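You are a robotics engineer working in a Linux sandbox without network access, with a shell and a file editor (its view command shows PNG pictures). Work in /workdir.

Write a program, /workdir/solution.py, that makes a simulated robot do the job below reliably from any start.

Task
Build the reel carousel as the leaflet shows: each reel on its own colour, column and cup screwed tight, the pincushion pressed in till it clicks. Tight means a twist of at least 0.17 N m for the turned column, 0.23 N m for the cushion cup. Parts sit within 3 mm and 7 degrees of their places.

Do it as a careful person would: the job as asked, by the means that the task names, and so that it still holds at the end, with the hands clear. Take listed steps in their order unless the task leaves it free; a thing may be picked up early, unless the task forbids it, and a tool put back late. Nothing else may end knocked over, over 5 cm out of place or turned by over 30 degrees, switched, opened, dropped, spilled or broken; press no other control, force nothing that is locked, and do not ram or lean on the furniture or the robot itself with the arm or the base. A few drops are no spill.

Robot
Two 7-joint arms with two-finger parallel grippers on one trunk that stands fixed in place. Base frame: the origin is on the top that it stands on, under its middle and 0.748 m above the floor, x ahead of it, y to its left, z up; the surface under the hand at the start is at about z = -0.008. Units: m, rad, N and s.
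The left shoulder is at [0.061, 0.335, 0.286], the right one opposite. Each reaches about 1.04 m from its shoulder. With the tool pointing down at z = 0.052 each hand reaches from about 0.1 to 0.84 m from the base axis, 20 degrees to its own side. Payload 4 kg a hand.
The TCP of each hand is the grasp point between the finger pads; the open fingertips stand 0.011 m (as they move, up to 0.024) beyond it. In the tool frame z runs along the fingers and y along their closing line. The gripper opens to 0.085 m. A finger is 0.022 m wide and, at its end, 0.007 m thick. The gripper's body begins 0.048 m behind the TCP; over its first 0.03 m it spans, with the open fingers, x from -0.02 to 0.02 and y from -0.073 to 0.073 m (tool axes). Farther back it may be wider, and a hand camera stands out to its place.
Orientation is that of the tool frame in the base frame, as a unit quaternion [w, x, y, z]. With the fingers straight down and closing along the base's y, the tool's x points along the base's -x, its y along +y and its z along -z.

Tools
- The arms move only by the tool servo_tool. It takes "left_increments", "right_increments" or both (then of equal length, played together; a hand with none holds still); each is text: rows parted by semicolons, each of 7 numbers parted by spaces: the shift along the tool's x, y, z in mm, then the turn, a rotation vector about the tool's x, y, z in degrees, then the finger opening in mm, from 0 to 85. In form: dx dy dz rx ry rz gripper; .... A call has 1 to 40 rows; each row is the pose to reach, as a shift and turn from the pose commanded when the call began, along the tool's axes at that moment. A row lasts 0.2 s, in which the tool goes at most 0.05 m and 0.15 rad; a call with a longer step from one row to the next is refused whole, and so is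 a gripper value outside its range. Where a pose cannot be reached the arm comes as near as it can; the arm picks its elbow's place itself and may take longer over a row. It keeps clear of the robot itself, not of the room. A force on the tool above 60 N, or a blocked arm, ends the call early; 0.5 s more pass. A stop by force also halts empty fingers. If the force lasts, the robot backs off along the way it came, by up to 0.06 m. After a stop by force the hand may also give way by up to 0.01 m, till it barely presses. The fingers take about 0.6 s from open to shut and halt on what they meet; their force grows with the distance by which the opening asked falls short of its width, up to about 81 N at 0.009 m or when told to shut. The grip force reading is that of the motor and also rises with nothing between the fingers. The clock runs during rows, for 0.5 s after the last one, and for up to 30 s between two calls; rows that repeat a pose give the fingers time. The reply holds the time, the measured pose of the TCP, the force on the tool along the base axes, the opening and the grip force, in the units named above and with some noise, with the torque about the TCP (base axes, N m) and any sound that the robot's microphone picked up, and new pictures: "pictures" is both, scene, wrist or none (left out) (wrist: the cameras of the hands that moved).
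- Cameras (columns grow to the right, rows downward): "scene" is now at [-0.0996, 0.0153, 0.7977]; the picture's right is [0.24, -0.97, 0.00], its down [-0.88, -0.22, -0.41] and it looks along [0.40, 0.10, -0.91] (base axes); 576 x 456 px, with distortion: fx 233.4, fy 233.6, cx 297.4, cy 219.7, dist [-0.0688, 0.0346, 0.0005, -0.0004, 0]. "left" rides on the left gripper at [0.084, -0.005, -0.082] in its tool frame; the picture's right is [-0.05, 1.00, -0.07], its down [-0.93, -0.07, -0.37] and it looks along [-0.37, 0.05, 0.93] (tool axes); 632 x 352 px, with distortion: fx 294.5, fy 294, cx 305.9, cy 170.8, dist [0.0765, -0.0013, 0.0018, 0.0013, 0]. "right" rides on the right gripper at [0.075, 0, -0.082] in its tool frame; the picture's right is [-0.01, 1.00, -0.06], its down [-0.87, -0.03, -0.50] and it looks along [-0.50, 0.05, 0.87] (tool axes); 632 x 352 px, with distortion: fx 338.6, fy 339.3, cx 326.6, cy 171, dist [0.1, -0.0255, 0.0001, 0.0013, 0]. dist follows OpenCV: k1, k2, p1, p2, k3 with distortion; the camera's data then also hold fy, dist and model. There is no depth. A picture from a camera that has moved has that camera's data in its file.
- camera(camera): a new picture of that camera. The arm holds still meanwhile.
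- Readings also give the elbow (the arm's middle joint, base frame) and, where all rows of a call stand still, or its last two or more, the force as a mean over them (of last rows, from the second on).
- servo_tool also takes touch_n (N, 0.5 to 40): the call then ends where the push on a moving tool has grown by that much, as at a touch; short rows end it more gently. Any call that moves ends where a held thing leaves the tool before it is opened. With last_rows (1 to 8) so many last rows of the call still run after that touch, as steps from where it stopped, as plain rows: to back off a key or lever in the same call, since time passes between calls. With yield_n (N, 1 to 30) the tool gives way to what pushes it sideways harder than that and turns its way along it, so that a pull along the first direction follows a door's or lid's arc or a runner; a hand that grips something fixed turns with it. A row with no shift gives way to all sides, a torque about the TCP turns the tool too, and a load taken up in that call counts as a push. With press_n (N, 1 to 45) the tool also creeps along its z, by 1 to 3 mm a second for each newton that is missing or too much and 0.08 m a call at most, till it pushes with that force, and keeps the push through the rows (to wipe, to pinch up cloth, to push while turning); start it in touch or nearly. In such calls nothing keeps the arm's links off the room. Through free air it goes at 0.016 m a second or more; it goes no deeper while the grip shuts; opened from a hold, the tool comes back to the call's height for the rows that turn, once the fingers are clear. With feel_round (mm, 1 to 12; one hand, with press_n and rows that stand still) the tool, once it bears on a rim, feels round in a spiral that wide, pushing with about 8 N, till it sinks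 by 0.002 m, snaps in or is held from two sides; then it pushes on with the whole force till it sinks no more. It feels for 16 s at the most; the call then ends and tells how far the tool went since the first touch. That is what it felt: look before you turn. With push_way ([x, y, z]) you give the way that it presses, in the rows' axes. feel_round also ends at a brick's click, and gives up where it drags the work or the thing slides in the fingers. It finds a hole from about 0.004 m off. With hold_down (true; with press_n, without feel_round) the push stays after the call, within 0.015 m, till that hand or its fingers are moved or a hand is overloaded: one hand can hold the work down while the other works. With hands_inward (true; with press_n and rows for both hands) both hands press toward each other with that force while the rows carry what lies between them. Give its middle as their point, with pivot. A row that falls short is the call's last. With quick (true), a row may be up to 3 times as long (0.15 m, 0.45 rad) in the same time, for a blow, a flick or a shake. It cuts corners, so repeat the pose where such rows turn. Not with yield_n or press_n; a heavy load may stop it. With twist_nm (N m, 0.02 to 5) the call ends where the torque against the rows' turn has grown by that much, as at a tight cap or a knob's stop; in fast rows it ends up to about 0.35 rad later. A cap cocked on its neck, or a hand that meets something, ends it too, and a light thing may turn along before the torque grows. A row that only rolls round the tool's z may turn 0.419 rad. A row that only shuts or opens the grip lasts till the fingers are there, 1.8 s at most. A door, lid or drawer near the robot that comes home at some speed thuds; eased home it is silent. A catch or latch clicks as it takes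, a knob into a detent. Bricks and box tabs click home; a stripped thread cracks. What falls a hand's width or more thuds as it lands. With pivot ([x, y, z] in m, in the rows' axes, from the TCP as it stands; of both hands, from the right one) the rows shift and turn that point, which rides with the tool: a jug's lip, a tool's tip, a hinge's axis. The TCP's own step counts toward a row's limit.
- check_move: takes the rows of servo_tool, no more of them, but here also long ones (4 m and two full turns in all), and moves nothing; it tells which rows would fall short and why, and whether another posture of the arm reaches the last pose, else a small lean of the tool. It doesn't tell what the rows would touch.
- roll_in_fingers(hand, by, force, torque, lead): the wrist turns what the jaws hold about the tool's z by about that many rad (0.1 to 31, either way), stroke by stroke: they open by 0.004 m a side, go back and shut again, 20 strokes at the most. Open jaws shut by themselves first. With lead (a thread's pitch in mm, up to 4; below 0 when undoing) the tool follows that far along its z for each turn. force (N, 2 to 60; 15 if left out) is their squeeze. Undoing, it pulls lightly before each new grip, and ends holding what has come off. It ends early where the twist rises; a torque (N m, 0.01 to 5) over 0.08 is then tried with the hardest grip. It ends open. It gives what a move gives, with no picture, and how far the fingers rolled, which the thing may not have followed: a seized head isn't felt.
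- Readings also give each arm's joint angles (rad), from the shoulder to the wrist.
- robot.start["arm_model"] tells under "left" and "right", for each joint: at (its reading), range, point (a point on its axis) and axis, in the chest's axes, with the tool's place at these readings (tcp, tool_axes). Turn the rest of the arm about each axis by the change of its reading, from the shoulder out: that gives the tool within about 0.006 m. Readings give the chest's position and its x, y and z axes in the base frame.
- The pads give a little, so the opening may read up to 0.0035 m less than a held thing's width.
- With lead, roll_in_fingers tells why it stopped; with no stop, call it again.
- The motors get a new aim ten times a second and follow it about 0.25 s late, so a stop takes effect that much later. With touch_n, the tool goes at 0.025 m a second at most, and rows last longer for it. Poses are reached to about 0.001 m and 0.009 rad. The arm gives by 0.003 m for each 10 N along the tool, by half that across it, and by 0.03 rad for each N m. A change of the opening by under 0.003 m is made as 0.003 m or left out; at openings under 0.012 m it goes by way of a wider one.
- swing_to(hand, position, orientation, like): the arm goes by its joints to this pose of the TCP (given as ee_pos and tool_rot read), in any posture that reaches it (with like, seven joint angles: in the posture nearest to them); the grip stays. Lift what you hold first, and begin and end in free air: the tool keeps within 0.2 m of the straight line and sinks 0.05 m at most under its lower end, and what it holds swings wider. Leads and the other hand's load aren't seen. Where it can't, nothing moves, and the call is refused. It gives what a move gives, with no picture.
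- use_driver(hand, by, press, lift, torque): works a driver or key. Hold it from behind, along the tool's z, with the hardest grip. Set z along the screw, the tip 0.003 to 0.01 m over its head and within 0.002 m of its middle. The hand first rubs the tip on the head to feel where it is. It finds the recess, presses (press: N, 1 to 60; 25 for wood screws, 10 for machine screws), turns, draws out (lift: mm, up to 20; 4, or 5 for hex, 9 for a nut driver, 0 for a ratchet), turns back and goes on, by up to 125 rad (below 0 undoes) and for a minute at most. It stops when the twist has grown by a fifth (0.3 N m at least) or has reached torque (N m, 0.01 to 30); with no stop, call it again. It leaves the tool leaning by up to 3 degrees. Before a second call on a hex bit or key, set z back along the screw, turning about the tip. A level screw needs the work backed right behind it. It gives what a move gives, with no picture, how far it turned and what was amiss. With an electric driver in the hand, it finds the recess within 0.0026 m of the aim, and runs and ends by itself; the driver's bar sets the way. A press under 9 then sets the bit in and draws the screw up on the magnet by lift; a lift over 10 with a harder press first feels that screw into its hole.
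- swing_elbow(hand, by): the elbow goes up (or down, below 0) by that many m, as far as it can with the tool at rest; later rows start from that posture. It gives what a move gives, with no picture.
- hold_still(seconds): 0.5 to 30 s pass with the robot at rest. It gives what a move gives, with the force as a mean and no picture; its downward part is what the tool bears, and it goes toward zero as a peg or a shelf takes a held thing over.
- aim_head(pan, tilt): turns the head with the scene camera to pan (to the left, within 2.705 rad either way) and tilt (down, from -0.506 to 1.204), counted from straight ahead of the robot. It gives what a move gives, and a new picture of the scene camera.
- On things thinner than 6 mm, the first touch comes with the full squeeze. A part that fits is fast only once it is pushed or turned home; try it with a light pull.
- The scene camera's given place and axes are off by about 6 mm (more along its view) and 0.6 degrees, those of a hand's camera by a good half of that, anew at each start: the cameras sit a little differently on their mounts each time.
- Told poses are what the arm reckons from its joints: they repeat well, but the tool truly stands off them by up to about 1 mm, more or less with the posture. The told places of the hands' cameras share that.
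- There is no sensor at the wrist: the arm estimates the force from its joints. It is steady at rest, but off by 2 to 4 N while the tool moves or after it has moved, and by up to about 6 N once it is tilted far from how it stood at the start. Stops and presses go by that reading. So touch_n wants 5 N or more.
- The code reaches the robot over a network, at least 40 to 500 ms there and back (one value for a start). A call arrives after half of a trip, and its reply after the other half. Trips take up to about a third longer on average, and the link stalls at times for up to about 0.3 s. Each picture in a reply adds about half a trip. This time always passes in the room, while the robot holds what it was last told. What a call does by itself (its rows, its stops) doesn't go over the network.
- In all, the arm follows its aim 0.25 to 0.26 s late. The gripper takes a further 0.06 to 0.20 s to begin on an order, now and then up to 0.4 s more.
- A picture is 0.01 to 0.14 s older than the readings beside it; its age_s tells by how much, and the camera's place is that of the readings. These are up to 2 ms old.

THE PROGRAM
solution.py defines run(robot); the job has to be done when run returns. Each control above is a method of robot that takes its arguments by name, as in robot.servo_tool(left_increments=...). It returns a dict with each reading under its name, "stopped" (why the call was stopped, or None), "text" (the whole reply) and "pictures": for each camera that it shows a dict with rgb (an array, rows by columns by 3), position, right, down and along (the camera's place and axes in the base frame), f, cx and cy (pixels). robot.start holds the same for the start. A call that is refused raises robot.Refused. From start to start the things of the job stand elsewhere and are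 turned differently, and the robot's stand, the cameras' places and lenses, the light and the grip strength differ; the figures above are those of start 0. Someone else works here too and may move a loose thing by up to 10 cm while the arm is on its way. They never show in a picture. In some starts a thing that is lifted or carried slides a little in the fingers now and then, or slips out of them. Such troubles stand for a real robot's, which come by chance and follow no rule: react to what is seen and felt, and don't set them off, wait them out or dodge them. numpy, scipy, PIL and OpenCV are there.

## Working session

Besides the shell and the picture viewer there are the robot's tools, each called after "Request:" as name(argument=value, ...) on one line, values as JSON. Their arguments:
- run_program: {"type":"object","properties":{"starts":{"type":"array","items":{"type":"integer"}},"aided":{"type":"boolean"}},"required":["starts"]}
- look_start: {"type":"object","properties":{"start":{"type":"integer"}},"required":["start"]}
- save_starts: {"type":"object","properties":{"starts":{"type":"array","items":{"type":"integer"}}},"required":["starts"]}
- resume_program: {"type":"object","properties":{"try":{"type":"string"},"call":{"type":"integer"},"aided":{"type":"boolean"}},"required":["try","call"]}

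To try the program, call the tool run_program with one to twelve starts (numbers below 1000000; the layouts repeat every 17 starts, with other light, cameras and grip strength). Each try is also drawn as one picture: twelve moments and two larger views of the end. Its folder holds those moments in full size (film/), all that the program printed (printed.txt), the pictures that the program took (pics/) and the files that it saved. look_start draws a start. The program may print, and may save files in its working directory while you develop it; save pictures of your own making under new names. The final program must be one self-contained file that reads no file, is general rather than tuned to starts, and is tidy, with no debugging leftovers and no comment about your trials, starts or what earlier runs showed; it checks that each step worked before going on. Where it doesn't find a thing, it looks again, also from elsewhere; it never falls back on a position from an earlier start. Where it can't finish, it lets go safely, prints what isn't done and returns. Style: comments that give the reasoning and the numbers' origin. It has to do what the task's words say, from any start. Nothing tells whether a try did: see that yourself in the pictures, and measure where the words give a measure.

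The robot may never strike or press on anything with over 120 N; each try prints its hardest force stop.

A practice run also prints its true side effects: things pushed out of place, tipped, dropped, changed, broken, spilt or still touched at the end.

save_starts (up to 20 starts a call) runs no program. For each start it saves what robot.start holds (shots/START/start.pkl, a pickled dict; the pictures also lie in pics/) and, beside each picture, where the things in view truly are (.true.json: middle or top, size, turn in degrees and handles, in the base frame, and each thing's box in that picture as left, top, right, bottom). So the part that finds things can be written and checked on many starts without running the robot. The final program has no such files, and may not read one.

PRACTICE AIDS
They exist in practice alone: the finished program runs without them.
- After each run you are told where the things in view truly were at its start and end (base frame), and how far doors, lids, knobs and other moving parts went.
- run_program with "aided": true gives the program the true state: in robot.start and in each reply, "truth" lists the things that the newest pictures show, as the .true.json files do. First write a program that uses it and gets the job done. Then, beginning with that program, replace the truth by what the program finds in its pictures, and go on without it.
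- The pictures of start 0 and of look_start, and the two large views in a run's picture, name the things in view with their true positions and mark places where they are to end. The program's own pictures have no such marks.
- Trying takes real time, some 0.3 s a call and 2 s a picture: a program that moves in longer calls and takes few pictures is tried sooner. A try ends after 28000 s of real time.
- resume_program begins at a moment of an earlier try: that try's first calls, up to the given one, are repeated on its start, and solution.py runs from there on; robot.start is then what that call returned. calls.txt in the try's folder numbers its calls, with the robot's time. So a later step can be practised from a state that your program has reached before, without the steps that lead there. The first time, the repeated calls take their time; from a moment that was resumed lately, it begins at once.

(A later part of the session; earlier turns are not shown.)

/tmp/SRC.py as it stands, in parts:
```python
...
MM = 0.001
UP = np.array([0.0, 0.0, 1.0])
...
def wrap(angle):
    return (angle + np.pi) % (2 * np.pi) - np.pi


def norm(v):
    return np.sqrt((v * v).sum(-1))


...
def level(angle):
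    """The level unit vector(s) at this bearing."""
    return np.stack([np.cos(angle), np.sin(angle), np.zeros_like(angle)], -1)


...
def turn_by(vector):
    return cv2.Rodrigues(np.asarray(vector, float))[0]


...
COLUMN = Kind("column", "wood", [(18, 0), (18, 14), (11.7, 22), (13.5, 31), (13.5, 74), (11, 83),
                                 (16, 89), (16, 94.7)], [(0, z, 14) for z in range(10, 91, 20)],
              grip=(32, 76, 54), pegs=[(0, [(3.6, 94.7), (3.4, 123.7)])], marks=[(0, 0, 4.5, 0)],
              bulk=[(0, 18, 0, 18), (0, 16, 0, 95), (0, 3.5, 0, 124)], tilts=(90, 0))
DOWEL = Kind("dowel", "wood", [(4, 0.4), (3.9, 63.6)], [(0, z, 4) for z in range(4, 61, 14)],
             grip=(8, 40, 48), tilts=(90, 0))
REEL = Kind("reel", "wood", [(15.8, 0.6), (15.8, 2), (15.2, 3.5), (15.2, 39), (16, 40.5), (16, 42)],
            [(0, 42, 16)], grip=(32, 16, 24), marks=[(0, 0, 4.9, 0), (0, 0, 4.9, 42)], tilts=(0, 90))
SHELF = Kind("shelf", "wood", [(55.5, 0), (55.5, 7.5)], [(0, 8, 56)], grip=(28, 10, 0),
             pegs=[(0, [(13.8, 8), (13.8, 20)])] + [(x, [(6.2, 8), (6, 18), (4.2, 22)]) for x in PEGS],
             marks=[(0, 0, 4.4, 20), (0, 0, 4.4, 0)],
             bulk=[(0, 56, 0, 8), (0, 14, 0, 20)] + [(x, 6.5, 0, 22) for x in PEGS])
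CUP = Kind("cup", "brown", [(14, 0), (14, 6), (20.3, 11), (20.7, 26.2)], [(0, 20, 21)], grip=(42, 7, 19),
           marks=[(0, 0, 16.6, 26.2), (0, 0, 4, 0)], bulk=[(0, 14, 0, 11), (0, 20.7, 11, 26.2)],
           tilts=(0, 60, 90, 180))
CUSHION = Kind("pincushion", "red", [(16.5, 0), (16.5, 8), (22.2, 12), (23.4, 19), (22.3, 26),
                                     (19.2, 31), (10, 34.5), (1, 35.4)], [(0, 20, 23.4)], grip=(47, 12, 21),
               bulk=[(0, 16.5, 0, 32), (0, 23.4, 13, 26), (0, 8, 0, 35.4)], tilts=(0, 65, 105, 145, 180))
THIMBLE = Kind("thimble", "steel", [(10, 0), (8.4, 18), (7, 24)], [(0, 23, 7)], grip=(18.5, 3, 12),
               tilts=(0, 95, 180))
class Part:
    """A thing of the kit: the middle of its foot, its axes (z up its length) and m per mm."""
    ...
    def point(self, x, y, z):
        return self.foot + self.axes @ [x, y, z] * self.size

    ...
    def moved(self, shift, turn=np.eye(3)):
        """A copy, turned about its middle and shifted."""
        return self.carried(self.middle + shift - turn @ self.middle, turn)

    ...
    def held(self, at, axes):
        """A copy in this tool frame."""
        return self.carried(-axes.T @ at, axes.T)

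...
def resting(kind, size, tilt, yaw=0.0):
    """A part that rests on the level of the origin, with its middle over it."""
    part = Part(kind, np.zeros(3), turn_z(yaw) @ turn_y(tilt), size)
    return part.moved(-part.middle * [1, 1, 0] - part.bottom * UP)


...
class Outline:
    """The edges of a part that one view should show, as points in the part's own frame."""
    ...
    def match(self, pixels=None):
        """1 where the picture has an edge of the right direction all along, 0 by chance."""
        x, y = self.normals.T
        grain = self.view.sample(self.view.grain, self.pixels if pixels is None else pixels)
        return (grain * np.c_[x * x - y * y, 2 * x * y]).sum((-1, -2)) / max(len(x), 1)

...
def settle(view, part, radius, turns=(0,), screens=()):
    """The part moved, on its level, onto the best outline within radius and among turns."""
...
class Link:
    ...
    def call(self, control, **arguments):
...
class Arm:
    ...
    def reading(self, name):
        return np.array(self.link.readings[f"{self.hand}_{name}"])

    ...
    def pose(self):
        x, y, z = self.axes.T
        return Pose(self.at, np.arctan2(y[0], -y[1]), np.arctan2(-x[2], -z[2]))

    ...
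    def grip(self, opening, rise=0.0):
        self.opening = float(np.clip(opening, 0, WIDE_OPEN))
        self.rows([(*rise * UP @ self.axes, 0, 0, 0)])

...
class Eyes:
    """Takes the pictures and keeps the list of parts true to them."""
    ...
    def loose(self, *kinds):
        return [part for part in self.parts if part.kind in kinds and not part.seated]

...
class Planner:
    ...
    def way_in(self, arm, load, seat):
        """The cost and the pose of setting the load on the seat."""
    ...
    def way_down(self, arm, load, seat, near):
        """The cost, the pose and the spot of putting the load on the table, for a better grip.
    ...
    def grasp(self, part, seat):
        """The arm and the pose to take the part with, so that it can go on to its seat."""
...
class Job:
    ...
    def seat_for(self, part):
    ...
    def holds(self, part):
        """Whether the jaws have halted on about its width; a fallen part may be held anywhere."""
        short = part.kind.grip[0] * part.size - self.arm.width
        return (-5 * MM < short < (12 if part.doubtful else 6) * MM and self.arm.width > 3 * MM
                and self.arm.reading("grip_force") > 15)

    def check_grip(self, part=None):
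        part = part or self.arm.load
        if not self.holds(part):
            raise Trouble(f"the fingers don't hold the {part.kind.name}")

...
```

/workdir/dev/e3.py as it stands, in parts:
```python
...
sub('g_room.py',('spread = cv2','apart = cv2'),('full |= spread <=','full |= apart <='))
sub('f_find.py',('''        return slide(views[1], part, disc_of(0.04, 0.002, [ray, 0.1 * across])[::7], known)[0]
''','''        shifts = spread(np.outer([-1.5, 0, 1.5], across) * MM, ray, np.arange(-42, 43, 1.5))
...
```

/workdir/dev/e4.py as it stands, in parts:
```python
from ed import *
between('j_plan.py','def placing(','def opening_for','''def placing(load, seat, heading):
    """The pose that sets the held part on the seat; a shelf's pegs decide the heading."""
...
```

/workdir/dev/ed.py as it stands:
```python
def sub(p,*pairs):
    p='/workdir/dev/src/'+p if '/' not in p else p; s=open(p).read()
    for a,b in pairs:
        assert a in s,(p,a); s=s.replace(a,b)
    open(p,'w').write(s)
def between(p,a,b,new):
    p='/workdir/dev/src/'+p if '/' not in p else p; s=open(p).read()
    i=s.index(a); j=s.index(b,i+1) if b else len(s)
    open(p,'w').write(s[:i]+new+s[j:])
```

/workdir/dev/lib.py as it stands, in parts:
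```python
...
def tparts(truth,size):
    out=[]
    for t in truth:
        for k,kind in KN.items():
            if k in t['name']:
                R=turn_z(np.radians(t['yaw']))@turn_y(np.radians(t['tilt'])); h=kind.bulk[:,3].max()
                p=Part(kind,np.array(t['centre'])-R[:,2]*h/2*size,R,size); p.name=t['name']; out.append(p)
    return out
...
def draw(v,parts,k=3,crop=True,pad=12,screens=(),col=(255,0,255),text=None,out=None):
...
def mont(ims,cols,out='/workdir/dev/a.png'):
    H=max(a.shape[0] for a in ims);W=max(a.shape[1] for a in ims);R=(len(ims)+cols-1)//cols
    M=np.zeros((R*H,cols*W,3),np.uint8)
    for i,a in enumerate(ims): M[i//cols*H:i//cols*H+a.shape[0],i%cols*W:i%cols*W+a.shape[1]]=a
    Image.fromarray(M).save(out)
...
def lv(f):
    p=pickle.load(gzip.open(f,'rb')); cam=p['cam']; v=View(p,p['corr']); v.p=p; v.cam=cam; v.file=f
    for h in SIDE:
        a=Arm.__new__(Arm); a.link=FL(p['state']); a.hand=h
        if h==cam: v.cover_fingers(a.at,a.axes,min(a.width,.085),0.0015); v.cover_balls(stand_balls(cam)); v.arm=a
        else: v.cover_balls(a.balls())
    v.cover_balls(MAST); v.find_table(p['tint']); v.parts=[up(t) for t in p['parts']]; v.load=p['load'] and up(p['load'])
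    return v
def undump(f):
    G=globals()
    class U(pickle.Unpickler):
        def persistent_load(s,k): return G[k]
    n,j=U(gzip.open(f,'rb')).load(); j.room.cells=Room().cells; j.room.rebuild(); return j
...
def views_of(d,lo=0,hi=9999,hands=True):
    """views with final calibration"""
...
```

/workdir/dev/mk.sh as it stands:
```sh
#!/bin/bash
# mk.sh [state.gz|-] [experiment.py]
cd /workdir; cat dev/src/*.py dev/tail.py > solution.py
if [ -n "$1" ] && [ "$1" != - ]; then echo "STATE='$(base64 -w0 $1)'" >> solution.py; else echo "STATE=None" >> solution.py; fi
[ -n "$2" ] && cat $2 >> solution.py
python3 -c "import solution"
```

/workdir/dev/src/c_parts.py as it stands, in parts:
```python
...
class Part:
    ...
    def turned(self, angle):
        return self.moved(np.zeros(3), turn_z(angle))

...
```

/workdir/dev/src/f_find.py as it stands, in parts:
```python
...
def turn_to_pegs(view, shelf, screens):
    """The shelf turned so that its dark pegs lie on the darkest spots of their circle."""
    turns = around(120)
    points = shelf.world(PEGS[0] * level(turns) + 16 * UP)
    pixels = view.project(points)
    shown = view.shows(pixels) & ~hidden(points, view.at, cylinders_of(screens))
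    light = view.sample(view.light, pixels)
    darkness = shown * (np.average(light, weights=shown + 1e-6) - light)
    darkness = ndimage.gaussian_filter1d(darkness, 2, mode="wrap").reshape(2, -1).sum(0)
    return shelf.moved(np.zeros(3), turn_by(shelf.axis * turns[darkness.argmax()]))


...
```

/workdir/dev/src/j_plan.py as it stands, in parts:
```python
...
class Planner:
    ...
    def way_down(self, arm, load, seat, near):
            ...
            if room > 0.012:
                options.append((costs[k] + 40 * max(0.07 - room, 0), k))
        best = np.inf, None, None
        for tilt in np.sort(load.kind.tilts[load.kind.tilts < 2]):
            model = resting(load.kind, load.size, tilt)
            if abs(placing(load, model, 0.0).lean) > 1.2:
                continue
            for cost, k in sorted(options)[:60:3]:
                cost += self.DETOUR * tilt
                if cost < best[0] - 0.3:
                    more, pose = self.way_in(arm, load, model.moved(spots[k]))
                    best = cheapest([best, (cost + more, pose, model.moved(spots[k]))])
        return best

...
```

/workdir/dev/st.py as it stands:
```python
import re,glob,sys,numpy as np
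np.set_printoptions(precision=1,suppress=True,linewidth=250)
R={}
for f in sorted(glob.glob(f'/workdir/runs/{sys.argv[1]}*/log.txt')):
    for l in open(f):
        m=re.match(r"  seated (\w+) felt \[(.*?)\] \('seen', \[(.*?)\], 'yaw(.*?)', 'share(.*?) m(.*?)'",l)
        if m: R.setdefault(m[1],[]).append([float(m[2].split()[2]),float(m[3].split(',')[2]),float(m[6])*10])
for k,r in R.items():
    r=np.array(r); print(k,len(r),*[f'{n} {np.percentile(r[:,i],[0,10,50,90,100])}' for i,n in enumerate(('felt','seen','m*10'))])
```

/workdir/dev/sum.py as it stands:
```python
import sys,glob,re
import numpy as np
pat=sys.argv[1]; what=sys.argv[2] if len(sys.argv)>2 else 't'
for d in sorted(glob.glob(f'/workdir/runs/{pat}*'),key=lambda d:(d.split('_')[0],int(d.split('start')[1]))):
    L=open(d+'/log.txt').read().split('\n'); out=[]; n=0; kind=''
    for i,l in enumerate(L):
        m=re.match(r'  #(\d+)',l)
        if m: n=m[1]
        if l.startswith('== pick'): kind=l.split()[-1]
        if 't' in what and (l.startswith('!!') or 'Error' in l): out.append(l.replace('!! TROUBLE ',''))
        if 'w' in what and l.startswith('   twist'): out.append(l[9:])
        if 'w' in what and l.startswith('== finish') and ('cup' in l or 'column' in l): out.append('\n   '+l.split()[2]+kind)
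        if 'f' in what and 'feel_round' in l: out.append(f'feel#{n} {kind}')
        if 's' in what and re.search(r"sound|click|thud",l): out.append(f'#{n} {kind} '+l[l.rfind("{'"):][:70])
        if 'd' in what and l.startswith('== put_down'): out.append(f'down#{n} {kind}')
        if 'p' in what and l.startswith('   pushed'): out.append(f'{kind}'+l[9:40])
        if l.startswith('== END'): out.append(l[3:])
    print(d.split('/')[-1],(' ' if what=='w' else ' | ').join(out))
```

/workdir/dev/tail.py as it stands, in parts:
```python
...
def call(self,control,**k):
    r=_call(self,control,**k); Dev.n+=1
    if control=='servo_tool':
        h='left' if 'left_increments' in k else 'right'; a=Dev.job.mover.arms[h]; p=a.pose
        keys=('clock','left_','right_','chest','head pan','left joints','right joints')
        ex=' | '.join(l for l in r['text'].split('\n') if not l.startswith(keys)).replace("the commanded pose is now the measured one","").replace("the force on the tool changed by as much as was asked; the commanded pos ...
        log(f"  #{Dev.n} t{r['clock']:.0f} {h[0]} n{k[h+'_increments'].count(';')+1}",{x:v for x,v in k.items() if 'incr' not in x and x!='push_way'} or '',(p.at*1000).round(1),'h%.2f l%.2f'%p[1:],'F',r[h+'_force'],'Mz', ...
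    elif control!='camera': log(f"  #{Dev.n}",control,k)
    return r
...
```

```bash
cd /workdir/dev && cat > e5.py <<'EOF'
from ed import *
between('k_job.py','    def holds(','    def check_grip(','''    def holds(self, part):
        """Whether the jaws have halted on about its width; a fallen part may be held anywhere."""
        if self.arm.reading("grip_force") < 25:
            # The squeeze is off, so the width says nothing until the fingers have settled.
            self.link.call("hold_still", seconds=1)
        short = part.kind.grip[0] * part.size - self.arm.width
        return -5 * MM < short < (12 if part.doubtful else 6) * MM and self.arm.width > 3 * MM

''')
EOF
python3 e5.py; cat > t_p.py <<'EOF'
from lib import *
Part.doubtful=False; Eyes.arm=None
def load(d,n):
    j=undump('/workdir/runs/%s/s%04d.gz'%(d.replace('_','_start'),n)); return j
j=undump('/workdir/runs/017_start1/e0367.gz')
def plan(j,p):
    t=time.time(); seat=j.seat_for(p)
    try: arm,pose=j.planner.grasp(p,seat)
    except Trouble as e: print(p.kind.name,round(np.degrees(p.tilt)),e); return
    l=p.held(pose.at,pose.axes); j.parts.remove(p); c,q=j.planner.way_in(arm,l,seat); w=j.planner.way_down(arm,l,seat,pose.at) if c>12 else None; j.parts.append(p)
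    print(p.kind.name,round(np.degrees(p.tilt)),arm.hand,'h%.2f l%.2f'%pose[1:],'in %.1f'%c,q and 'l%.2f'%q.lean,w and ('down %.1f l%.2f tilt%.0f'%(w[0],w[1].lean,np.degrees(w[2].tilt))),'%.1fs'%(time.time()-t))
p=j.eyes.loose(CUP)[0]; plan(j,p); j.parts.remove(p)
for k in (CUP,CUSHION,THIMBLE):
    for t in k.tilts:
        q=resting(k,p.size,t,1.0).moved(np.r_[0.4,0.1,j.room.floor]); q.doubtful=t>0; j.parts.append(q); plan(j,q); j.parts.remove(q)
j=load('017_1',182)
for pos in ([0.4,0.1,0],[*j.eyes.base.point(45,10,0)[:2],0.021],[*j.eyes.base.point(0,55,0)[:2],0.021]):
  for k in (DOWEL,REEL):
    for yaw in (0,1.6):
        q=resting(k,p.size,np.pi/2,j.eyes.base.yaw+yaw).moved(np.array(pos)+j.room.floor*UP); j.parts.append(q); plan(j,q); j.parts.remove(q)
j=load('017_1',39); plan(j,j.eyes.loose(COLUMN)[0])
for p in j.eyes.loose(DOWEL,SHELF): plan(j,p)
v=lv('/workdir/runs/017_start1/v0343.gz'); S=[p for p in v.parts if p.kind is SHELF][0]; print(np.degrees(settle(v,S,0.003).yaw))
EOF
python3 t_p.py; python3 -m pyflakes /tmp/SRC.py
```

```text
cup 180 left h1.31 l0.80 in inf None down 8.9 l-0.77 tilt90 5.0s
cup 0 left h5.24 l-0.00 in 0.3 l0.00 None 0.4s
cup 60 left h-2.14 l0.15 in inf None down 5.3 l0.15 tilt60 1.4s
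cup 90 left h-2.14 l0.15 in inf None down 5.4 l0.67 tilt60 1.9s
cup 180 right h2.36 l-1.00 in inf None down 8.0 l0.57 tilt90 4.2s
pincushion 0 left h5.24 l-0.00 in 0.0 l0.00 None 0.4s
pincushion 65 left h-2.14 l0.15 in inf None down 5.8 l0.15 tilt65 1.2s
pincushion 105 left h-2.14 l0.15 in inf None down 5.9 l0.85 tilt65 2.2s
pincushion 145 left h-2.14 l0.15 in inf None down 9.4 l0.85 tilt105 3.2s
pincushion 180 right h2.36 l-1.00 in inf None down 9.3 l0.31 tilt105 4.2s
thimble 0 left h5.50 l0.20 in 0.1 l0.20 None 0.5s
thimble 95 left h-2.14 l0.15 in inf None down 8.4 l0.15 tilt95 1.3s
thimble 180 right h2.36 l-1.00 in inf None down 8.4 l0.48 tilt95 4.1s
dowel 90 no hand can get at the dowel
dowel 90 right h-0.82 l0.75 in 2.4 l-0.82 None 0.2s
reel 90 left h0.72 l-0.60 in 0.5 l0.97 None 0.2s
reel 90 left h-0.82 l0.75 in 2.5 l-0.82 None 0.4s
dowel 90 left h0.72 l0.30 in 2.0 l-1.27 None 0.2s
dowel 90 left h-0.82 l-1.05 in 0.1 l0.52 None 0.1s
reel 90 left h0.72 l0.75 in 2.5 l-0.82 None 0.1s
reel 90 left h2.32 l1.05 in 1.0 l-0.52 None 0.1s
dowel 90 left h0.72 l0.30 in 2.0 l-1.27 None 0.1s
dowel 90 left h-0.82 l-1.05 in 0.1 l0.52 None 0.1s
reel 90 right h-2.42 l1.05 in 1.6 l-0.52 None 0.4s
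reel 90 left h-0.82 l-1.05 in 0.3 l0.52 None 0.1s
column 90 left h1.65 l-0.60 in inf None down 0.3 l0.97 tilt0 0.9s
dowel 0 left h0.26 l0.20 in 0.0 l0.20 None 0.2s
dowel 0 left h1.31 l0.60 in 0.1 l0.60 None 0.1s
dowel 0 left h1.57 l0.20 in 0.0 l0.20 None 0.2s
dowel 0 left h1.05 l0.60 in 0.1 l0.60 None 0.1s
dowel 0 left h1.31 l0.40 in 0.1 l0.40 None 0.1s
dowel 0 left h0.79 l0.20 in 0.0 l0.20 None 0.2s
shelf 0 left h4.71 l0.50 in 0.0 l0.50 None 0.2s
-59.66377038754447
python3.13: No module named pyflakes
```

```bash
cd /workdir/dev && cat > t_s.py <<'EOF'
from lib import *
ims=[]
for s in range(8):
    out=[]
    for v in views_of('017_%d'%s):
        T=[t for t in v.p['truth'] or [] if 'shelf' in t['name']]
        if not T or v.load and v.load.kind is SHELF or any(p.kind is THIMBLE and p.seated for p in v.parts): continue
        S=tparts(T,v.job.eyes.base.size)[0]; sc=[p for p in v.parts if p.kind is not SHELF]+([v.load] if v.load else [])
        if Outline(v,S,sc).share<0.4 or norm(S.foot-v.at)>0.56: continue
        q=settle(v,S.turned(1.0),0.004,[0],sc); e=np.degrees(wrap(2*(q.yaw-S.yaw))/2); out.append('%d:%.0f'%(v.n,e))
        if abs(e)>3.5 and len(ims)<8: ims.append(draw(v,[q],screens=sc,out=370,text='%d:%d %.0f'%(s,v.n,e)))
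    print(s,*out)
mont(ims,4)
EOF
python3 t_s.py
```

```text
0 18:0 24:-0 36:0 38:-0 40:4 47:0 50:0 169:0 317:5 375:-0 382:0 384:0 398:4 409:2 549:0 559:-0 566:-0 574:-0 584:-4
1 39:-0 41:5 47:-12 343:-6 356:-5
2 20:1 34:1 36:0 42:10 44:0 53:-0 75:-6 223:5 230:-1 256:6 337:-0 351:6 365:0 494:-1 504:-1 512:-1 520:-1
3 51:1 66:1 94:1 291:1 305:6 314:1 339:1 373:0 395:1 406:0 418:0 435:2 447:0
4 10:-0 15:-0 25:-0 34:-0 45:0 140:-0 164:-0 187:-0 194:-0 266:0 337:-0 350:1 371:3 487:0 497:-0 504:-0 512:-0 521:-3
5 14:7 17:0 26:0 38:-0 40:-4 42:0 44:0 50:1 53:0 65:0 76:5 96:0 108:10 116:0 119:0 122:1 136:0 145:0 153:0 156:0 171:0 192:0 197:0 200:0 218:0 230:0 233:1 238:0 252:0
6 14:0 18:0 25:0 36:0 38:19 40:0 42:0 48:0 51:8 64:0 154:-5 263:16 276:1 283:0 294:0 301:19 313:4 371:9 380:0 393:0 406:3 530:0 543:-1 550:-0 558:-0 566:3
7 6:-0 11:-1 13:-1 15:-0 21:-0 23:-0 25:-1 27:-0 30:-0 32:-0 61:-0 145:-9 174:7 181:5 243:-1 345:-1 358:-0 366:8 500:0 510:-0 517:0 525:0 533:-3
```

View /workdir/dev/a.png

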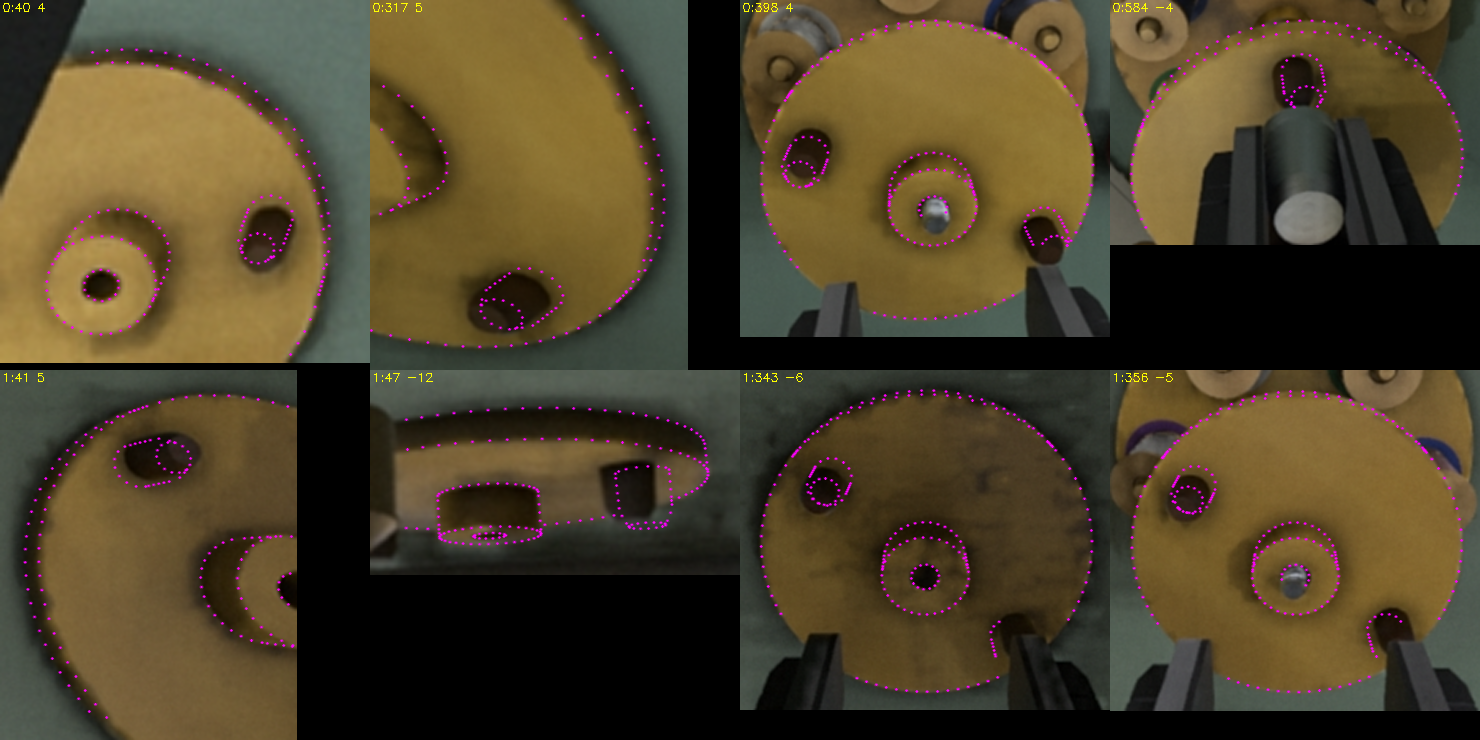

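```bash
cd /workdir/dev && cat > e6.py <<'EOF'
from ed import *
sub('f_find.py',('level(turns) + 16 * UP','level(turns) + 13 * UP'),
('''    return shelf.moved(np.zeros(3), turn_by(shelf.axis * turns[darkness.argmax()]))
''','''    return max((shelf.turned(turns[darkness.argmax()] + more) for more in np.arange(-0.2, 0.21, 0.02)),
               key=lambda turned: Outline(view, turned, screens).match())
'''))
sub('j_plan.py',('cost += self.DETOUR * tilt','cost += self.DETOUR * (tilt + (tilt > 0))'))
EOF
python3 e6.py; python3 t_s.py | tr ' ' '\n' | grep -v ":-\?[012]$" | tr '\n' ' '; sed -i 's/0.4,0.1,/0.33,-0.1,/g' t_p.py; python3 t_p.py | head -16
```

```text
0 1 2 223:5 230:5 256:-3 3 4 5 6 38:-8 7 cup 180 left h1.31 l0.80 in inf None down 13.9 l-0.77 tilt90 4.9s
cup 0 right h2.09 l0.80 in inf None down 0.5 l0.80 tilt0 0.8s
cup 60 left h1.00 l0.60 in inf None down 0.4 l-0.45 tilt0 0.3s
cup 90 right h1.00 l0.75 in inf None down 0.5 l-0.82 tilt0 0.8s
cup 180 right h1.57 l0.80 in inf None down 13.3 l-0.77 tilt90 4.4s
pincushion 0 right h1.83 l0.80 in 0.2 l0.80 None 0.4s
pincushion 65 left h1.00 l0.60 in inf None down 0.4 l-0.53 tilt0 0.3s
pincushion 105 right h1.00 l0.75 in inf None down 0.5 l-1.08 tilt0 1.8s
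pincushion 145 left h1.00 l0.75 in inf None down 11.2 l-0.65 tilt65 7.2s
pincushion 180 right h1.57 l0.80 in inf None down 14.6 l-0.51 tilt105 4.3s
thimble 0 left h1.31 l0.80 in 0.1 l0.80 None 0.4s
thimble 95 right h1.00 l0.75 in inf None down 0.5 l-0.91 tilt0 1.0s
thimble 180 left h1.31 l0.80 in inf None down 13.8 l-0.68 tilt95 4.5s
dowel 90 left h-2.42 l-0.75 in 0.2 l0.82 None 0.1s
dowel 90 right h2.32 l0.75 in 2.4 l-0.82 None 0.1s
reel 90 left h-2.42 l-0.90 in 0.4 l0.67 None 0.2s
```

```bash
cd /workdir && dev/mk.sh -
```

```text
(no output)
```

Request:
run_program(starts=[8,10,11,12,13,14,15,16], aided=true)

```text
start 8: the program ran to its end; ended at 1168 s after 570 calls; force stops 0; side effects: none; picture: runs/018_start8/film.png
truly, at the start (base frame, m): carousel base middle [0.228, 0.152, 0.007], turned -67.0 degrees; reel dowel middle [0.314, 0.533, 0.027], turned 95.0 degrees; red cotton reel middle [0.438, -0.003, 0.011], turned 93.0 degrees; reel dowel middle [0.292, 0.502, 0.027], turned -33.0 degrees; blue cotton reel middle [0.491, -0.159, 0.011], turned -166.0 degrees; reel dowel middle [0.269, 0.47, 0.027], turned -160.0 degrees; green cotton reel middle [0.458, -0.053, 0.011], turned 135.0 degrees; reel dowel middle [0.247, 0.438, 0.027], turned -138.0 degrees; white cotton reel middle [0.458, 0.055, 0.011], turned 161.0 degrees; reel dowel middle [0.225, 0.407, 0.027], turned 163.0 degrees; purple cotton reel middle [0.398, 0.1, 0.011], turned 5.0 degrees; reel dowel middle [0.203, 0.375, 0.027], turned -131.0 degrees; black cotton reel middle [0.463, -0.23, 0.011], turned 172.0 degrees; thimble shelf middle [0.493, 0.542, 0.001], turned 79.0 degrees; steel thimble middle [0.273, -0.08, 0.002], turned -161.0 degrees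; steel thimble middle [0.316, -0.137, 0.002], turned 147.0 degrees
truly, at the end (base frame, m): carousel base middle [0.226, 0.157, 0.007], turned -94.0 degrees; reel dowel middle [0.279, 0.121, 0.027], turned -53.0 degrees; red cotton reel middle [0.221, 0.093, 0.032], turned 64.0 degrees; reel dowel middle [0.222, 0.093, 0.027], turned 103.0 degrees; blue cotton reel middle [0.278, 0.12, 0.032], turned 104.0 degrees; reel dowel middle [0.169, 0.129, 0.027], turned 79.0 degrees; white cotton reel middle [0.232, 0.22, 0.032], turned 87.0 degrees; purple cotton reel middle [0.174, 0.192, 0.032], turned -174.0 degrees; black cotton reel middle [0.169, 0.129, 0.032], turned -156.0 degrees; thimble shelf middle [0.227, 0.156, 0.114], turned -95.0 degrees; steel thimble middle [0.223, 0.116, 0.123], turned -161.0 degrees; steel thimble middle [0.23, 0.197, 0.123], turned -123.0 degrees; cushion cup middle [0.226, 0.157, 0.136], turned -175.0 degrees; red pincushion middle [0.226, 0.157, 0.159], turned 110.0 degrees; plaster hill middle [0.302, -0.633, 0.003], turned -106.0 degrees; mill tower middle [0.235, -0.384, 0.058], turned -108.0 degrees

start 10: the program ran to its end; ended at 296 s after 123 calls; force stops 0; side effects: none; picture: runs/018_start10/film.png
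truly, at the start (base frame, m): carousel base middle [0.386, 0.103, 0.018], turned 82.0 degrees; red cotton reel middle [0.155, -0.044, 0.022], turned -100.0 degrees; blue cotton reel middle [0.398, -0.06, 0.022], turned 31.0 degrees; green cotton reel middle [0.306, -0.054, 0.022], turned -102.0 degrees; white cotton reel middle [0.369, -0.117, 0.022], turned 125.0 degrees; reel dowel middle [0.171, 0.356, 0.04], turned 21.0 degrees; purple cotton reel middle [0.593, -0.251, 0.022], turned 130.0 degrees; reel dowel middle [0.163, 0.314, 0.04], turned -5.0 degrees; black cotton reel middle [0.313, 0.288, 0.022], turned -159.0 degrees; thimble shelf middle [0.357, 0.429, 0.011], turned 108.0 degrees; steel thimble middle [0.187, 0.175, 0.012], turned -110.0 degrees; steel thimble middle [0.504, -0.102, 0.012], turned -100.0 degrees; turned column middle [0.306, 0.633, 0.017], turned -52.0 degrees; cushion cup middle [0.238, 0.113, 0.013], turned -107.0 degrees; red pincushion middle [0.459, -0.024, 0.018], turned 59.0 degrees; leaflet middle [0.603, 0.128, 0.125], turned -91.0 degrees
truly, at the end (base frame, m): carousel base middle [0.387, 0.105, 0.018], turned 71.0 degrees; reel dowel middle [0.203, 0.524, 0.04], turned -51.0 degrees; red cotton reel middle [0.155, -0.044, 0.022], turned -100.0 degrees; reel dowel middle [0.195, 0.482, 0.04], turned 11.0 degrees; blue cotton reel middle [0.398, -0.06, 0.022], turned 31.0 degrees; reel dowel middle [0.187, 0.44, 0.04], turned -55.0 degrees; green cotton reel middle [0.306, -0.054, 0.022], turned -102.0 degrees; reel dowel middle [0.179, 0.398, 0.04], turned -124.0 degrees; white cotton reel middle [0.369, -0.117, 0.022], turned 125.0 degrees; reel dowel middle [0.171, 0.356, 0.04], turned 21.0 degrees; purple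 cotton reel middle [0.593, -0.251, 0.022], turned 130.0 degrees; reel dowel middle [0.163, 0.314, 0.04], turned -5.0 degrees; black cotton reel middle [0.313, 0.288, 0.022], turned -159.0 degrees; thimble shelf middle [0.357, 0.429, 0.011], turned 108.0 degrees; steel thimble middle [0.187, 0.175, 0.012], turned -110.0 degrees; steel thimble middle [0.504, -0.102, 0.012], turned -100.0 degrees

start 11: the program ran to its end; ended at 154 s after 64 calls; force stops 0; side effects: none; picture: runs/018_start11/film.png
truly, at the start (base frame, m): carousel base middle [0.338, 0.082, 0.009], turned -96.0 degrees; red cotton reel middle [0.579, -0.199, 0.012], turned -179.0 degrees; reel dowel middle [0.197, 0.413, 0.028], turned 32.0 degrees; blue cotton reel middle [0.347, -0.14, 0.012], turned -130.0 degrees; reel dowel middle [0.199, 0.375, 0.028], turned -14.0 degrees; green cotton reel middle [0.389, -0.079, 0.012], turned 108.0 degrees; reel dowel middle [0.2, 0.337, 0.028], turned 1.0 degrees; white cotton reel middle [0.623, -0.139, 0.012], turned 109.0 degrees; reel dowel middle [0.202, 0.299, 0.028], turned 31.0 degrees; purple cotton reel middle [0.301, -0.248, 0.012], turned 74.0 degrees; reel dowel middle [0.204, 0.261, 0.028], turned -123.0 degrees; black cotton reel middle [0.17, -0.001, 0.012], turned -2.0 degrees; thimble shelf middle [0.35, 0.312, 0.003], turned 116.0 degrees; steel thimble middle [0.347, -0.293, 0.004], turned -62.0 degrees; steel thimble middle [0.47, -0.056, 0.004], turned 121.0 degrees; turned column middle [0.0, 0.181, 0.008], turned -135.0 degrees
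truly, at the end (base frame, m): carousel base middle [0.338, 0.082, 0.009], turned -96.0 degrees; reel dowel middle [0.196, 0.451, 0.028], turned 51.0 degrees; red cotton reel middle [0.579, -0.199, 0.012], turned -179.0 degrees; reel dowel middle [0.197, 0.413, 0.028], turned 32.0 degrees; blue cotton reel middle [0.347, -0.14, 0.012], turned -130.0 degrees; reel dowel middle [0.199, 0.375, 0.028], turned -14.0 degrees; green cotton reel middle [0.389, -0.079, 0.012], turned 108.0 degrees; reel dowel middle [0.2, 0.337, 0.028], turned 1.0 degrees; white cotton reel middle [0.623, -0.139, 0.012], turned 109.0 degrees; reel dowel middle [0.202, 0.299, 0.028], turned 31.0 degrees; purple cotton reel middle [0.301, -0.248, 0.012], turned 74.0 degrees; reel dowel middle [0.204, 0.261, 0.028], turned -123.0 degrees; black cotton reel middle [0.17, -0.001, 0.012], turned -2.0 degrees; thimble shelf middle [0.35, 0.312, 0.003], turned 116.0 degrees; steel thimble middle [0.347, -0.293, 0.004], turned -62.0 degrees; steel thimble middle [0.47, -0.056, 0.004], turned 121.0 degrees

start 12: the program ran to its end; ended at 1039 s after 590 calls; force stops 0; side effects: none; picture: runs/018_start12/film.png
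truly, at the start (base frame, m): carousel base middle [0.291, 0.045, 0.01], turned -100.0 degrees; red cotton reel middle [0.148, -0.019, 0.014], turned 124.0 degrees; blue cotton reel middle [0.213, -0.211, 0.014], turned -104.0 degrees; green cotton reel middle [0.153, -0.248, 0.014], turned -6.0 degrees; white cotton reel middle [0.138, -0.107, 0.014], turned -178.0 degrees; purple cotton reel middle [0.063, -0.245, 0.014], turned -74.0 degrees; black cotton reel middle [0.303, -0.314, 0.014], turned 168.0 degrees; thimble shelf middle [0.278, 0.284, 0.005], turned 157.0 degrees; steel thimble middle [0.31, -0.235, 0.006], turned 119.0 degrees; turned column middle [0.445, 0.339, 0.01], turned -110.0 degrees; cushion cup middle [0.391, -0.089, 0.007], turned -162.0 degrees; red pincushion middle [0.315, -0.131, 0.011], turned -21.0 degrees; leaflet middle [0.538, 0.03, 0.123], turned -94.0 degrees; sail cross middle [0.345, -0.468, 0.035], turned -150.0 degrees; sail holder middle [0.345, -0.468, 0.016], turned -150.0 degrees; mill roof middle [0.219, -0.362, 0.027], turned -100.0 degrees
truly, at the end (base frame, m): carousel base middle [0.285, 0.045, 0.01], turned -122.0 degrees; red cotton reel middle [0.25, -0.008, 0.036], turned 85.0 degrees; blue cotton reel middle [0.314, -0.012, 0.036], turned 128.0 degrees; green cotton reel middle [0.349, 0.041, 0.036], turned -67.0 degrees; reel dowel middle [0.255, 0.101, 0.031], turned -10.0 degrees; white cotton reel middle [0.319, 0.098, 0.036], turned -140.0 degrees; reel dowel middle [0.319, 0.099, 0.031], turned 15.0 degrees; purple cotton reel middle [0.255, 0.102, 0.036], turned 62.0 degrees; reel dowel middle [0.349, 0.042, 0.031], turned -65.0 degrees; black cotton reel middle [0.221, 0.048, 0.036], turned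 129.0 degrees; thimble shelf middle [0.285, 0.045, 0.118], turned -122.0 degrees; steel thimble middle [0.307, 0.079, 0.126], turned -62.0 degrees; steel thimble middle [0.263, 0.011, 0.126], turned -63.0 degrees; turned column middle [0.285, 0.045, 0.075], turned -59.0 degrees; cushion cup middle [0.285, 0.045, 0.139], turned 7.0 degrees; red pincushion middle [0.285, 0.045, 0.162], turned -96.0 degrees

start 13: the program ran to its end; ended at 184 s after 92 calls; force stops 0; side effects: none; picture: runs/018_start13/film.png
truly, at the start (base frame, m): carousel base middle [0.419, 0.018, 0.014], turned 76.0 degrees; red cotton reel middle [0.193, 0.009, 0.018], turned 111.0 degrees; blue cotton reel middle [0.487, -0.207, 0.018], turned 118.0 degrees; green cotton reel middle [0.328, -0.171, 0.018], turned -135.0 degrees; white cotton reel middle [0.216, -0.355, 0.018], turned 28.0 degrees; purple cotton reel middle [0.41, -0.204, 0.018], turned -29.0 degrees; black cotton reel middle [0.255, -0.095, 0.018], turned 171.0 degrees; thimble shelf middle [0.413, 0.25, 0.009], turned 34.0 degrees; steel thimble middle [0.347, -0.353, 0.009], turned 131.0 degrees; steel thimble middle [0.427, -0.371, 0.009], turned 5.0 degrees; turned column middle [0.205, 0.349, 0.014], turned -170.0 degrees; cushion cup middle [0.196, -0.127, 0.01], turned -170.0 degrees; red pincushion middle [0.446, -0.145, 0.015], turned 175.0 degrees; leaflet middle [0.631, 0.031, 0.124], turned -80.0 degrees; mill roof middle [0.328, -0.446, 0.035], turned -67.0 degrees; dowel holder middle [0.183, 0.174, 0.009], turned -58.0 degrees
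truly, at the end (base frame, m): carousel base middle [0.419, 0.018, 0.014], turned 76.0 degrees; red cotton reel middle [0.193, 0.009, 0.018], turned 111.0 degrees; blue cotton reel middle [0.487, -0.207, 0.018], turned 118.0 degrees; green cotton reel middle [0.328, -0.171, 0.018], turned -135.0 degrees; white cotton reel middle [0.216, -0.355, 0.018], turned 28.0 degrees; purple cotton reel middle [0.41, -0.204, 0.018], turned -29.0 degrees; black cotton reel middle [0.255, -0.095, 0.018], turned 171.0 degrees; thimble shelf middle [0.413, 0.25, 0.009], turned 34.0 degrees; steel thimble middle [0.347, -0.353, 0.009], turned 131.0 degrees; steel thimble middle [0.427, -0.371, 0.009], turned 5.0 degrees; turned column middle [0.349, 0.451, 0.014], turned -60.0 degrees; cushion cup middle [0.196, -0.127, 0.01], turned -170.0 degrees; red pincushion middle [0.446, -0.145, 0.015], turned 175.0 degrees; mill tower middle [0.332, -0.554, 0.065], turned -89.0 degrees; mill roof middle [0.328, -0.446, 0.035], turned -67.0 degrees

start 14: the program ran to its end; ended at 112 s after 34 calls; force stops 0; side effects: none; picture: runs/018_start14/film.png
truly, at the start (base frame, m): carousel base middle [0.176, 0.527, 0.008], turned -72.0 degrees; reel dowel middle [0.165, 0.981, 0.029], turned -125.0 degrees; red cotton reel middle [0.339, 0.502, 0.012], turned 9.0 degrees; reel dowel middle [0.178, 0.943, 0.029], turned 120.0 degrees; blue cotton reel middle [0.392, 0.433, 0.012], turned -26.0 degrees; reel dowel middle [0.192, 0.905, 0.029], turned 120.0 degrees; green cotton reel middle [0.259, 0.311, 0.012], turned 11.0 degrees; reel dowel middle [0.206, 0.867, 0.029], turned 3.0 degrees; white cotton reel middle [0.319, 0.324, 0.012], turned 168.0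 degrees; reel dowel middle [0.219, 0.829, 0.029], turned 145.0 degrees; purple cotton reel middle [0.307, 0.779, 0.012], turned 81.0 degrees; reel dowel middle [0.233, 0.791, 0.029], turned -84.0 degrees; black cotton reel middle [0.34, 0.413, 0.012], turned 66.0 degrees; thimble shelf middle [0.454, 1.001, 0.002], turned -23.0 degrees; steel thimble middle [0.478, 0.271, 0.003], turned -109.0 degrees; steel thimble middle [0.453, 0.384, 0.003], turned 35.0 degrees
truly, at the end (base frame, m): carousel base middle [0.176, 0.527, 0.008], turned -72.0 degrees; reel dowel middle [0.165, 0.981, 0.029], turned -125.0 degrees; red cotton reel middle [0.339, 0.502, 0.012], turned 9.0 degrees; reel dowel middle [0.178, 0.943, 0.029], turned 120.0 degrees; blue cotton reel middle [0.392, 0.433, 0.012], turned -26.0 degrees; reel dowel middle [0.192, 0.905, 0.029], turned 120.0 degrees; green cotton reel middle [0.259, 0.311, 0.012], turned 11.0 degrees; reel dowel middle [0.206, 0.867, 0.029], turned 3.0 degrees; white cotton reel middle [0.319, 0.324, 0.012], turned 168.0 degrees; reel dowel middle [0.219, 0.829, 0.029], turned 145.0 degrees; purple cotton reel middle [0.307, 0.779, 0.012], turned 81.0 degrees; reel dowel middle [0.233, 0.791, 0.029], turned -84.0 degrees; black cotton reel middle [0.34, 0.413, 0.012], turned 66.0 degrees; thimble shelf middle [0.454, 1.001, 0.002], turned -23.0 degrees; steel thimble middle [0.478, 0.271, 0.003], turned -109.0 degrees; steel thimble middle [0.453, 0.384, 0.003], turned 35.0 degrees

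start 15: the program ran to its end; ended at 1138 s after 536 calls; force stops 0; side effects: none; picture: runs/018_start15/film.png
truly, at the start (base frame, m): carousel base middle [0.353, -0.031, 0.008], turned -47.0 degrees; reel dowel middle [0.381, 0.331, 0.029], turned -140.0 degrees; red cotton reel middle [0.359, -0.311, 0.012], turned 72.0 degrees; reel dowel middle [0.379, 0.29, 0.029], turned -153.0 degrees; blue cotton reel middle [0.183, -0.178, 0.012], turned -100.0 degrees; reel dowel middle [0.377, 0.25, 0.029], turned 146.0 degrees; green cotton reel middle [0.123, 0.054, 0.012], turned 84.0 degrees; reel dowel middle [0.375, 0.209, 0.029], turned -143.0 degrees; white cotton reel middle [0.504, -0.423, 0.012], turned -74.0 degrees; reel dowel middle [0.373, 0.168, 0.029], turned -77.0 degrees; purple cotton reel middle [0.393, -0.209, 0.012], turned -36.0 degrees; reel dowel middle [0.371, 0.127, 0.029], turned -14.0 degrees; black cotton reel middle [0.326, -0.451, 0.012], turned -12.0 degrees; thimble shelf middle [0.549, 0.238, 0.001], turned 153.0 degrees; steel thimble middle [0.149, -0.314, 0.003], turned 36.0 degrees; steel thimble middle [0.305, -0.301, 0.003], turned -51.0 degrees
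truly, at the end (base frame, m): carousel base middle [0.362, -0.033, 0.008], turned -62.0 degrees; reel dowel middle [0.393, -0.093, 0.029], turned -96.0 degrees; red cotton reel middle [0.393, -0.094, 0.034], turned 175.0 degrees; reel dowel middle [0.326, -0.09, 0.029], turned 174.0 degrees; blue cotton reel middle [0.429, -0.036, 0.034], turned -103.0 degrees; green cotton reel middle [0.398, 0.023, 0.034], turned 97.0 degrees; white cotton reel middle [0.331, 0.027, 0.034], turned 74.0 degrees; purple cotton reel middle [0.294, -0.031, 0.034], turned -83.0 degrees; reel dowel middle [0.429, -0.035, 0.029], turned -150.0 degrees; black cotton reel middle [0.325, -0.091, 0.034], turned 0.0 degrees; thimble shelf middle [0.362, -0.033, 0.121], turned 118.0 degrees; steel thimble middle [0.342, 0.005, 0.13], turned 171.0 degrees; steel thimble middle [0.382, -0.071, 0.13], turned -65.0 degrees; turned column middle [0.362, -0.033, 0.076], turned -79.0 degrees; cushion cup middle [0.362, -0.033, 0.144], turned 18.0 degrees; red pincushion middle [0.362, -0.033, 0.168], turned 40.0 degrees

start 16: the program ran to its end; ended at 786 s after 350 calls; force stops 0; side effects: none; picture: runs/018_start16/film.png
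truly, at the start (base frame, m): carousel base middle [0.308, 0.262, 0.01], turned -99.0 degrees; reel dowel middle [0.342, 0.64, 0.033], turned -83.0 degrees; red cotton reel middle [0.381, 0.096, 0.014], turned -175.0 degrees; reel dowel middle [0.352, 0.598, 0.033], turned 109.0 degrees; blue cotton reel middle [0.372, -0.031, 0.014], turned 21.0 degrees; reel dowel middle [0.362, 0.556, 0.033], turned 136.0 degrees; green cotton reel middle [0.494, 0.139, 0.014], turned -93.0 degrees; reel dowel middle [0.372, 0.514, 0.033], turned -153.0 degrees; white cotton reel middle [0.284, -0.01, 0.014], turned 10.0 degrees; reel dowel middle [0.382, 0.472, 0.033], turned 8.0 degrees; purple cotton reel middle [0.461, 0.233, 0.014], turned 103.0 degrees; reel dowel middle [0.392, 0.43, 0.033], turned 177.0 degrees; black cotton reel middle [0.118, 0.186, 0.014], turned 20.0 degrees; thimble shelf middle [0.052, 0.49, 0.004], turned -160.0 degrees; steel thimble middle [0.121, 0.006, 0.005], turned -76.0 degrees; steel thimble middle [0.204, 0.141, 0.005], turned -46.0 degrees
truly, at the end (base frame, m): carousel base middle [0.309, 0.267, 0.01], turned -103.0 degrees; red cotton reel middle [0.294, 0.198, 0.038], turned 125.0 degrees; reel dowel middle [0.293, 0.197, 0.033], turned 79.0 degrees; blue cotton reel middle [0.362, 0.219, 0.038], turned -173.0 degrees; green cotton reel middle [0.378, 0.288, 0.038], turned -78.0 degrees; white cotton reel middle [0.326, 0.335, 0.038], turned -128.0 degrees; purple cotton reel middle [0.258, 0.316, 0.038], turned -93.0 degrees; reel dowel middle [0.378, 0.288, 0.033], turned 142.0 degrees; black cotton reel middle [0.24, 0.245, 0.038], turned 80.0 degrees; thimble shelf middle [0.308, 0.267, 0.13], turned 76.0 degrees; steel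 thimble middle [0.121, 0.006, 0.005], turned -76.0 degrees; steel thimble middle [0.204, 0.141, 0.005], turned -46.0 degrees; turned column middle [0.309, 0.267, 0.083], turned -30.0 degrees; cushion cup middle [0.496, 0.0, 0.006], turned 124.0 degrees; red pincushion middle [0.149, -0.13, 0.011], turned 163.0 degrees; leaflet middle [0.637, 0.247, 0.132], turned -90.0 degrees
```

```bash
cd /workdir/dev; python3 sum.py 018 tfd | cut -c1-900; python3 st.py 018; grep -h "find_base\|pushed\|rummage\|  tri" ../runs/018*/log.txt | cut -c1-150 | head -50
```

```text
018_start8 down#55 column | #121 in pick: the right hand finds no free way | #122 in pick: the right hand finds no free way | #140 in pick: the right hand finds no free way | down#340 cup | feel#358 cup | #413 in find_base: the base is not to be seen | #448 in find_base: the base is not to be seen | #476 in find_base: the base is not to be seen | #483 in find_base: the base is not to be seen | #488 in sight_base: the base was not where it had been | END #570 t1168 cpu84
018_start10 down#44 column | #115 in pick: the fingers don't hold the dowel | #122 in grasp: no hand can get at the dowel | #122 in grasp: no hand can get at the dowel | #122 in grasp: no hand can get at the dowel | #122 in grasp: no hand can get at the dowel | #122 in grasp: no hand can get at the dowel | #122 in grasp: no hand can get at the dowel | #122 in grasp: no hand can get at the dowel | END #123 t296 cpu22
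018_start11 #63 in grasp: no hand can get at the column | #63 in grasp: no hand can get at the column | #63 in grasp: no hand can get at the column | #63 in grasp: no hand can get at the column | #63 in grasp: no hand can get at the column | #63 in grasp: no hand can get at the column | #63 in grasp: no hand can get at the column | #63 in grasp: no hand can get at the column | END #64 t154 cpu13
018_start12 down#85 column | feel#219 dowel | feel#429 cup | #487 in find_base: the base is not to be seen | END #590 t1039 cpu59
018_start13 #64 in confirm: the column is not where it was | down#75 column | #85 in pick: the right hand finds no free way | #86 in pick: the right hand finds no free way | #87 in pick: the right hand finds no free way | #88 in pick: the right hand finds no free way | #89 in pick: the right hand finds no free way | #90 in pick: the right hand finds no free way | #91 in pick: the right hand finds no free way | END #92 t184 cpu30
018_start14 #6 in get_ready: the base is not to be seen | #10 in get_ready: the base is not to be seen | #14 in get_ready: the base is not to be seen | #18 in get_ready: the base is not to be seen | #22 in get_ready: the base is not to be seen | #26 in get_ready: the base is not to be seen | #30 in get_ready: the base is not to be seen | #34 in get_ready: the base is not to be seen | END #34 t111 cpu20
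018_start15 down#73 column | down#388 cup | feel#410 cup | END #536 t1137 cpu50
018_start16 down#59 column | feel#161 dowel | feel#177 dowel | #342 in pick: left hand out of reach, approached as far as the arm can: row 7 (row 7: joint 1 at its end (1 is at the shoulder); short by 0.021 m and 0.035 rad) | #343 in pick: left hand out of reach, approached as far as the arm can: row 1 (row 1: joint 1 at its end (1 is at the shoulder); short by 0.002 m and 0.052 rad) | #344 in pick: left hand out of reach, approached as far as the arm can: row 2 (row 2: joint 1 at its end (1 is at the shoulder); short by 0.007 m and 0.122 rad) | #345 in pick: left hand out of reach, approached as far as the arm can: row 1 (row 1: joint 1 at its end (1 is at the shoulder); short by 0.012 m and 0.017 rad) | #346 in pick: left hand out of reach, approached as far as the arm can: row 1 (row 1: joint 1 at its end (1 is at the shoulder); short by 0.016 m and 0.0 rad) | #347 in pick: left hand 
column 10 felt [0.  0.  1.2 3.  3.1] seen [-2.6 -1.8  0.9  2.1  2.4] m*10 [4.9 5.6 6.2 6.4 6.5]
dowel 24 felt [-1.2  0.   0.2  0.9  1.3] seen [-2.5 -2.  -0.6  1.3  1.7] m*10 [5.3 5.6 6.4 7.  7.8]
reel 24 felt [-3.8 -2.8 -1.9 -0.8 -0.5] seen [-1.3 -1.   0.3  1.1  1.6] m*10 [7.1 7.2 7.9 8.5 8.6]
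shelf 7 felt [-0.1 -0.   0.   0.6  0.9] seen [-0.7 -0.4  0.3  0.8  1.1] m*10 [7.7 7.8 8.5 8.6 8.7]
cup 10 felt [0.  0.  0.7 2.9 3.3] seen [-1.  -0.8  1.1  2.1  2.5] m*10 [8.4 8.5 8.6 8.9 9. ]
pincushion 3 felt [0.7 0.7 0.8 1.  1. ] seen [0.7 1.  2.1 2.4 2.5] m*10 [9.1 9.1 9.2 9.4 9.4]
thimble 6 felt [-0.3 -0.1  0.2  2.1  2.5] seen [-2.2 -0.9  0.8  1.2  1.4] m*10 [5.8 6.3 7.3 7.9 7.9]
  find_base [0.7 1.5 0. ] dyaw-0.188 red71 [71.0] cpu2.0
  tri dowel[158. 285.  43.] err[ -4.6 -29.4   2.7] tilt0 reel 0.48
  tri dowel[192. 311.   9.]axis[-0.2 -1.  -0.1] err[ 28.7  -3.  -31.2] tilt0 reel 0.50
  rummage dowel [166. 270.  40.] ['dowel[192. 311.   9.]axis[-0.2 -1.   0. ] err[ 28.7  -3.  -31.2] tilt0 reel'] cpu4.8
  find_base [-0.2  1.6  0. ] dyaw0.041 red-98 [-98.0] cpu2.7
!! TROUBLE #487 in find_base: the base is not to be seen
  find_base [-0.7  1.5  0. ] dyaw-0.430 red-123 [-122.0] cpu5.1
   pushed -0.6 clicks 1
  rummage column [350. 450.  15.] ['column[351. 452.  15.]axis[-0.9 -0.5  0. ] err[1.5 0.5 0.8] tilt91 turned'] cpu0.9
  find_base [ 5.6 -2.   0. ] dyaw-0.209 red-60 [-60.0] cpu2.5
  find_base [ 5.  -2.3  0. ] dyaw-0.051 red-62 [-62.0] cpu7.9
   pushed -0.6 clicks 1
  find_base [-1.  -0.3  0. ] dyaw-0.011 red-99 [-99.0] cpu2.5
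  find_base [-0.1  1.4  0. ] dyaw0.032 red-65 [-65.0] cpu2.0
!! TROUBLE #413 in find_base: the base is not to be seen
!! TROUBLE #448 in find_base: the base is not to be seen
!! TROUBLE #476 in find_base: the base is not to be seen
!! TROUBLE #483 in find_base: the base is not to be seen
  find_base [-0.2  0.4  0. ] dyaw-0.340 red-83 [-83.0] cpu5.4
  find_base [-0.3 -0.1  0. ] dyaw-0.202 red-94 [-94.0] cpu7.8
   pushed -0.6 clicks 1
```

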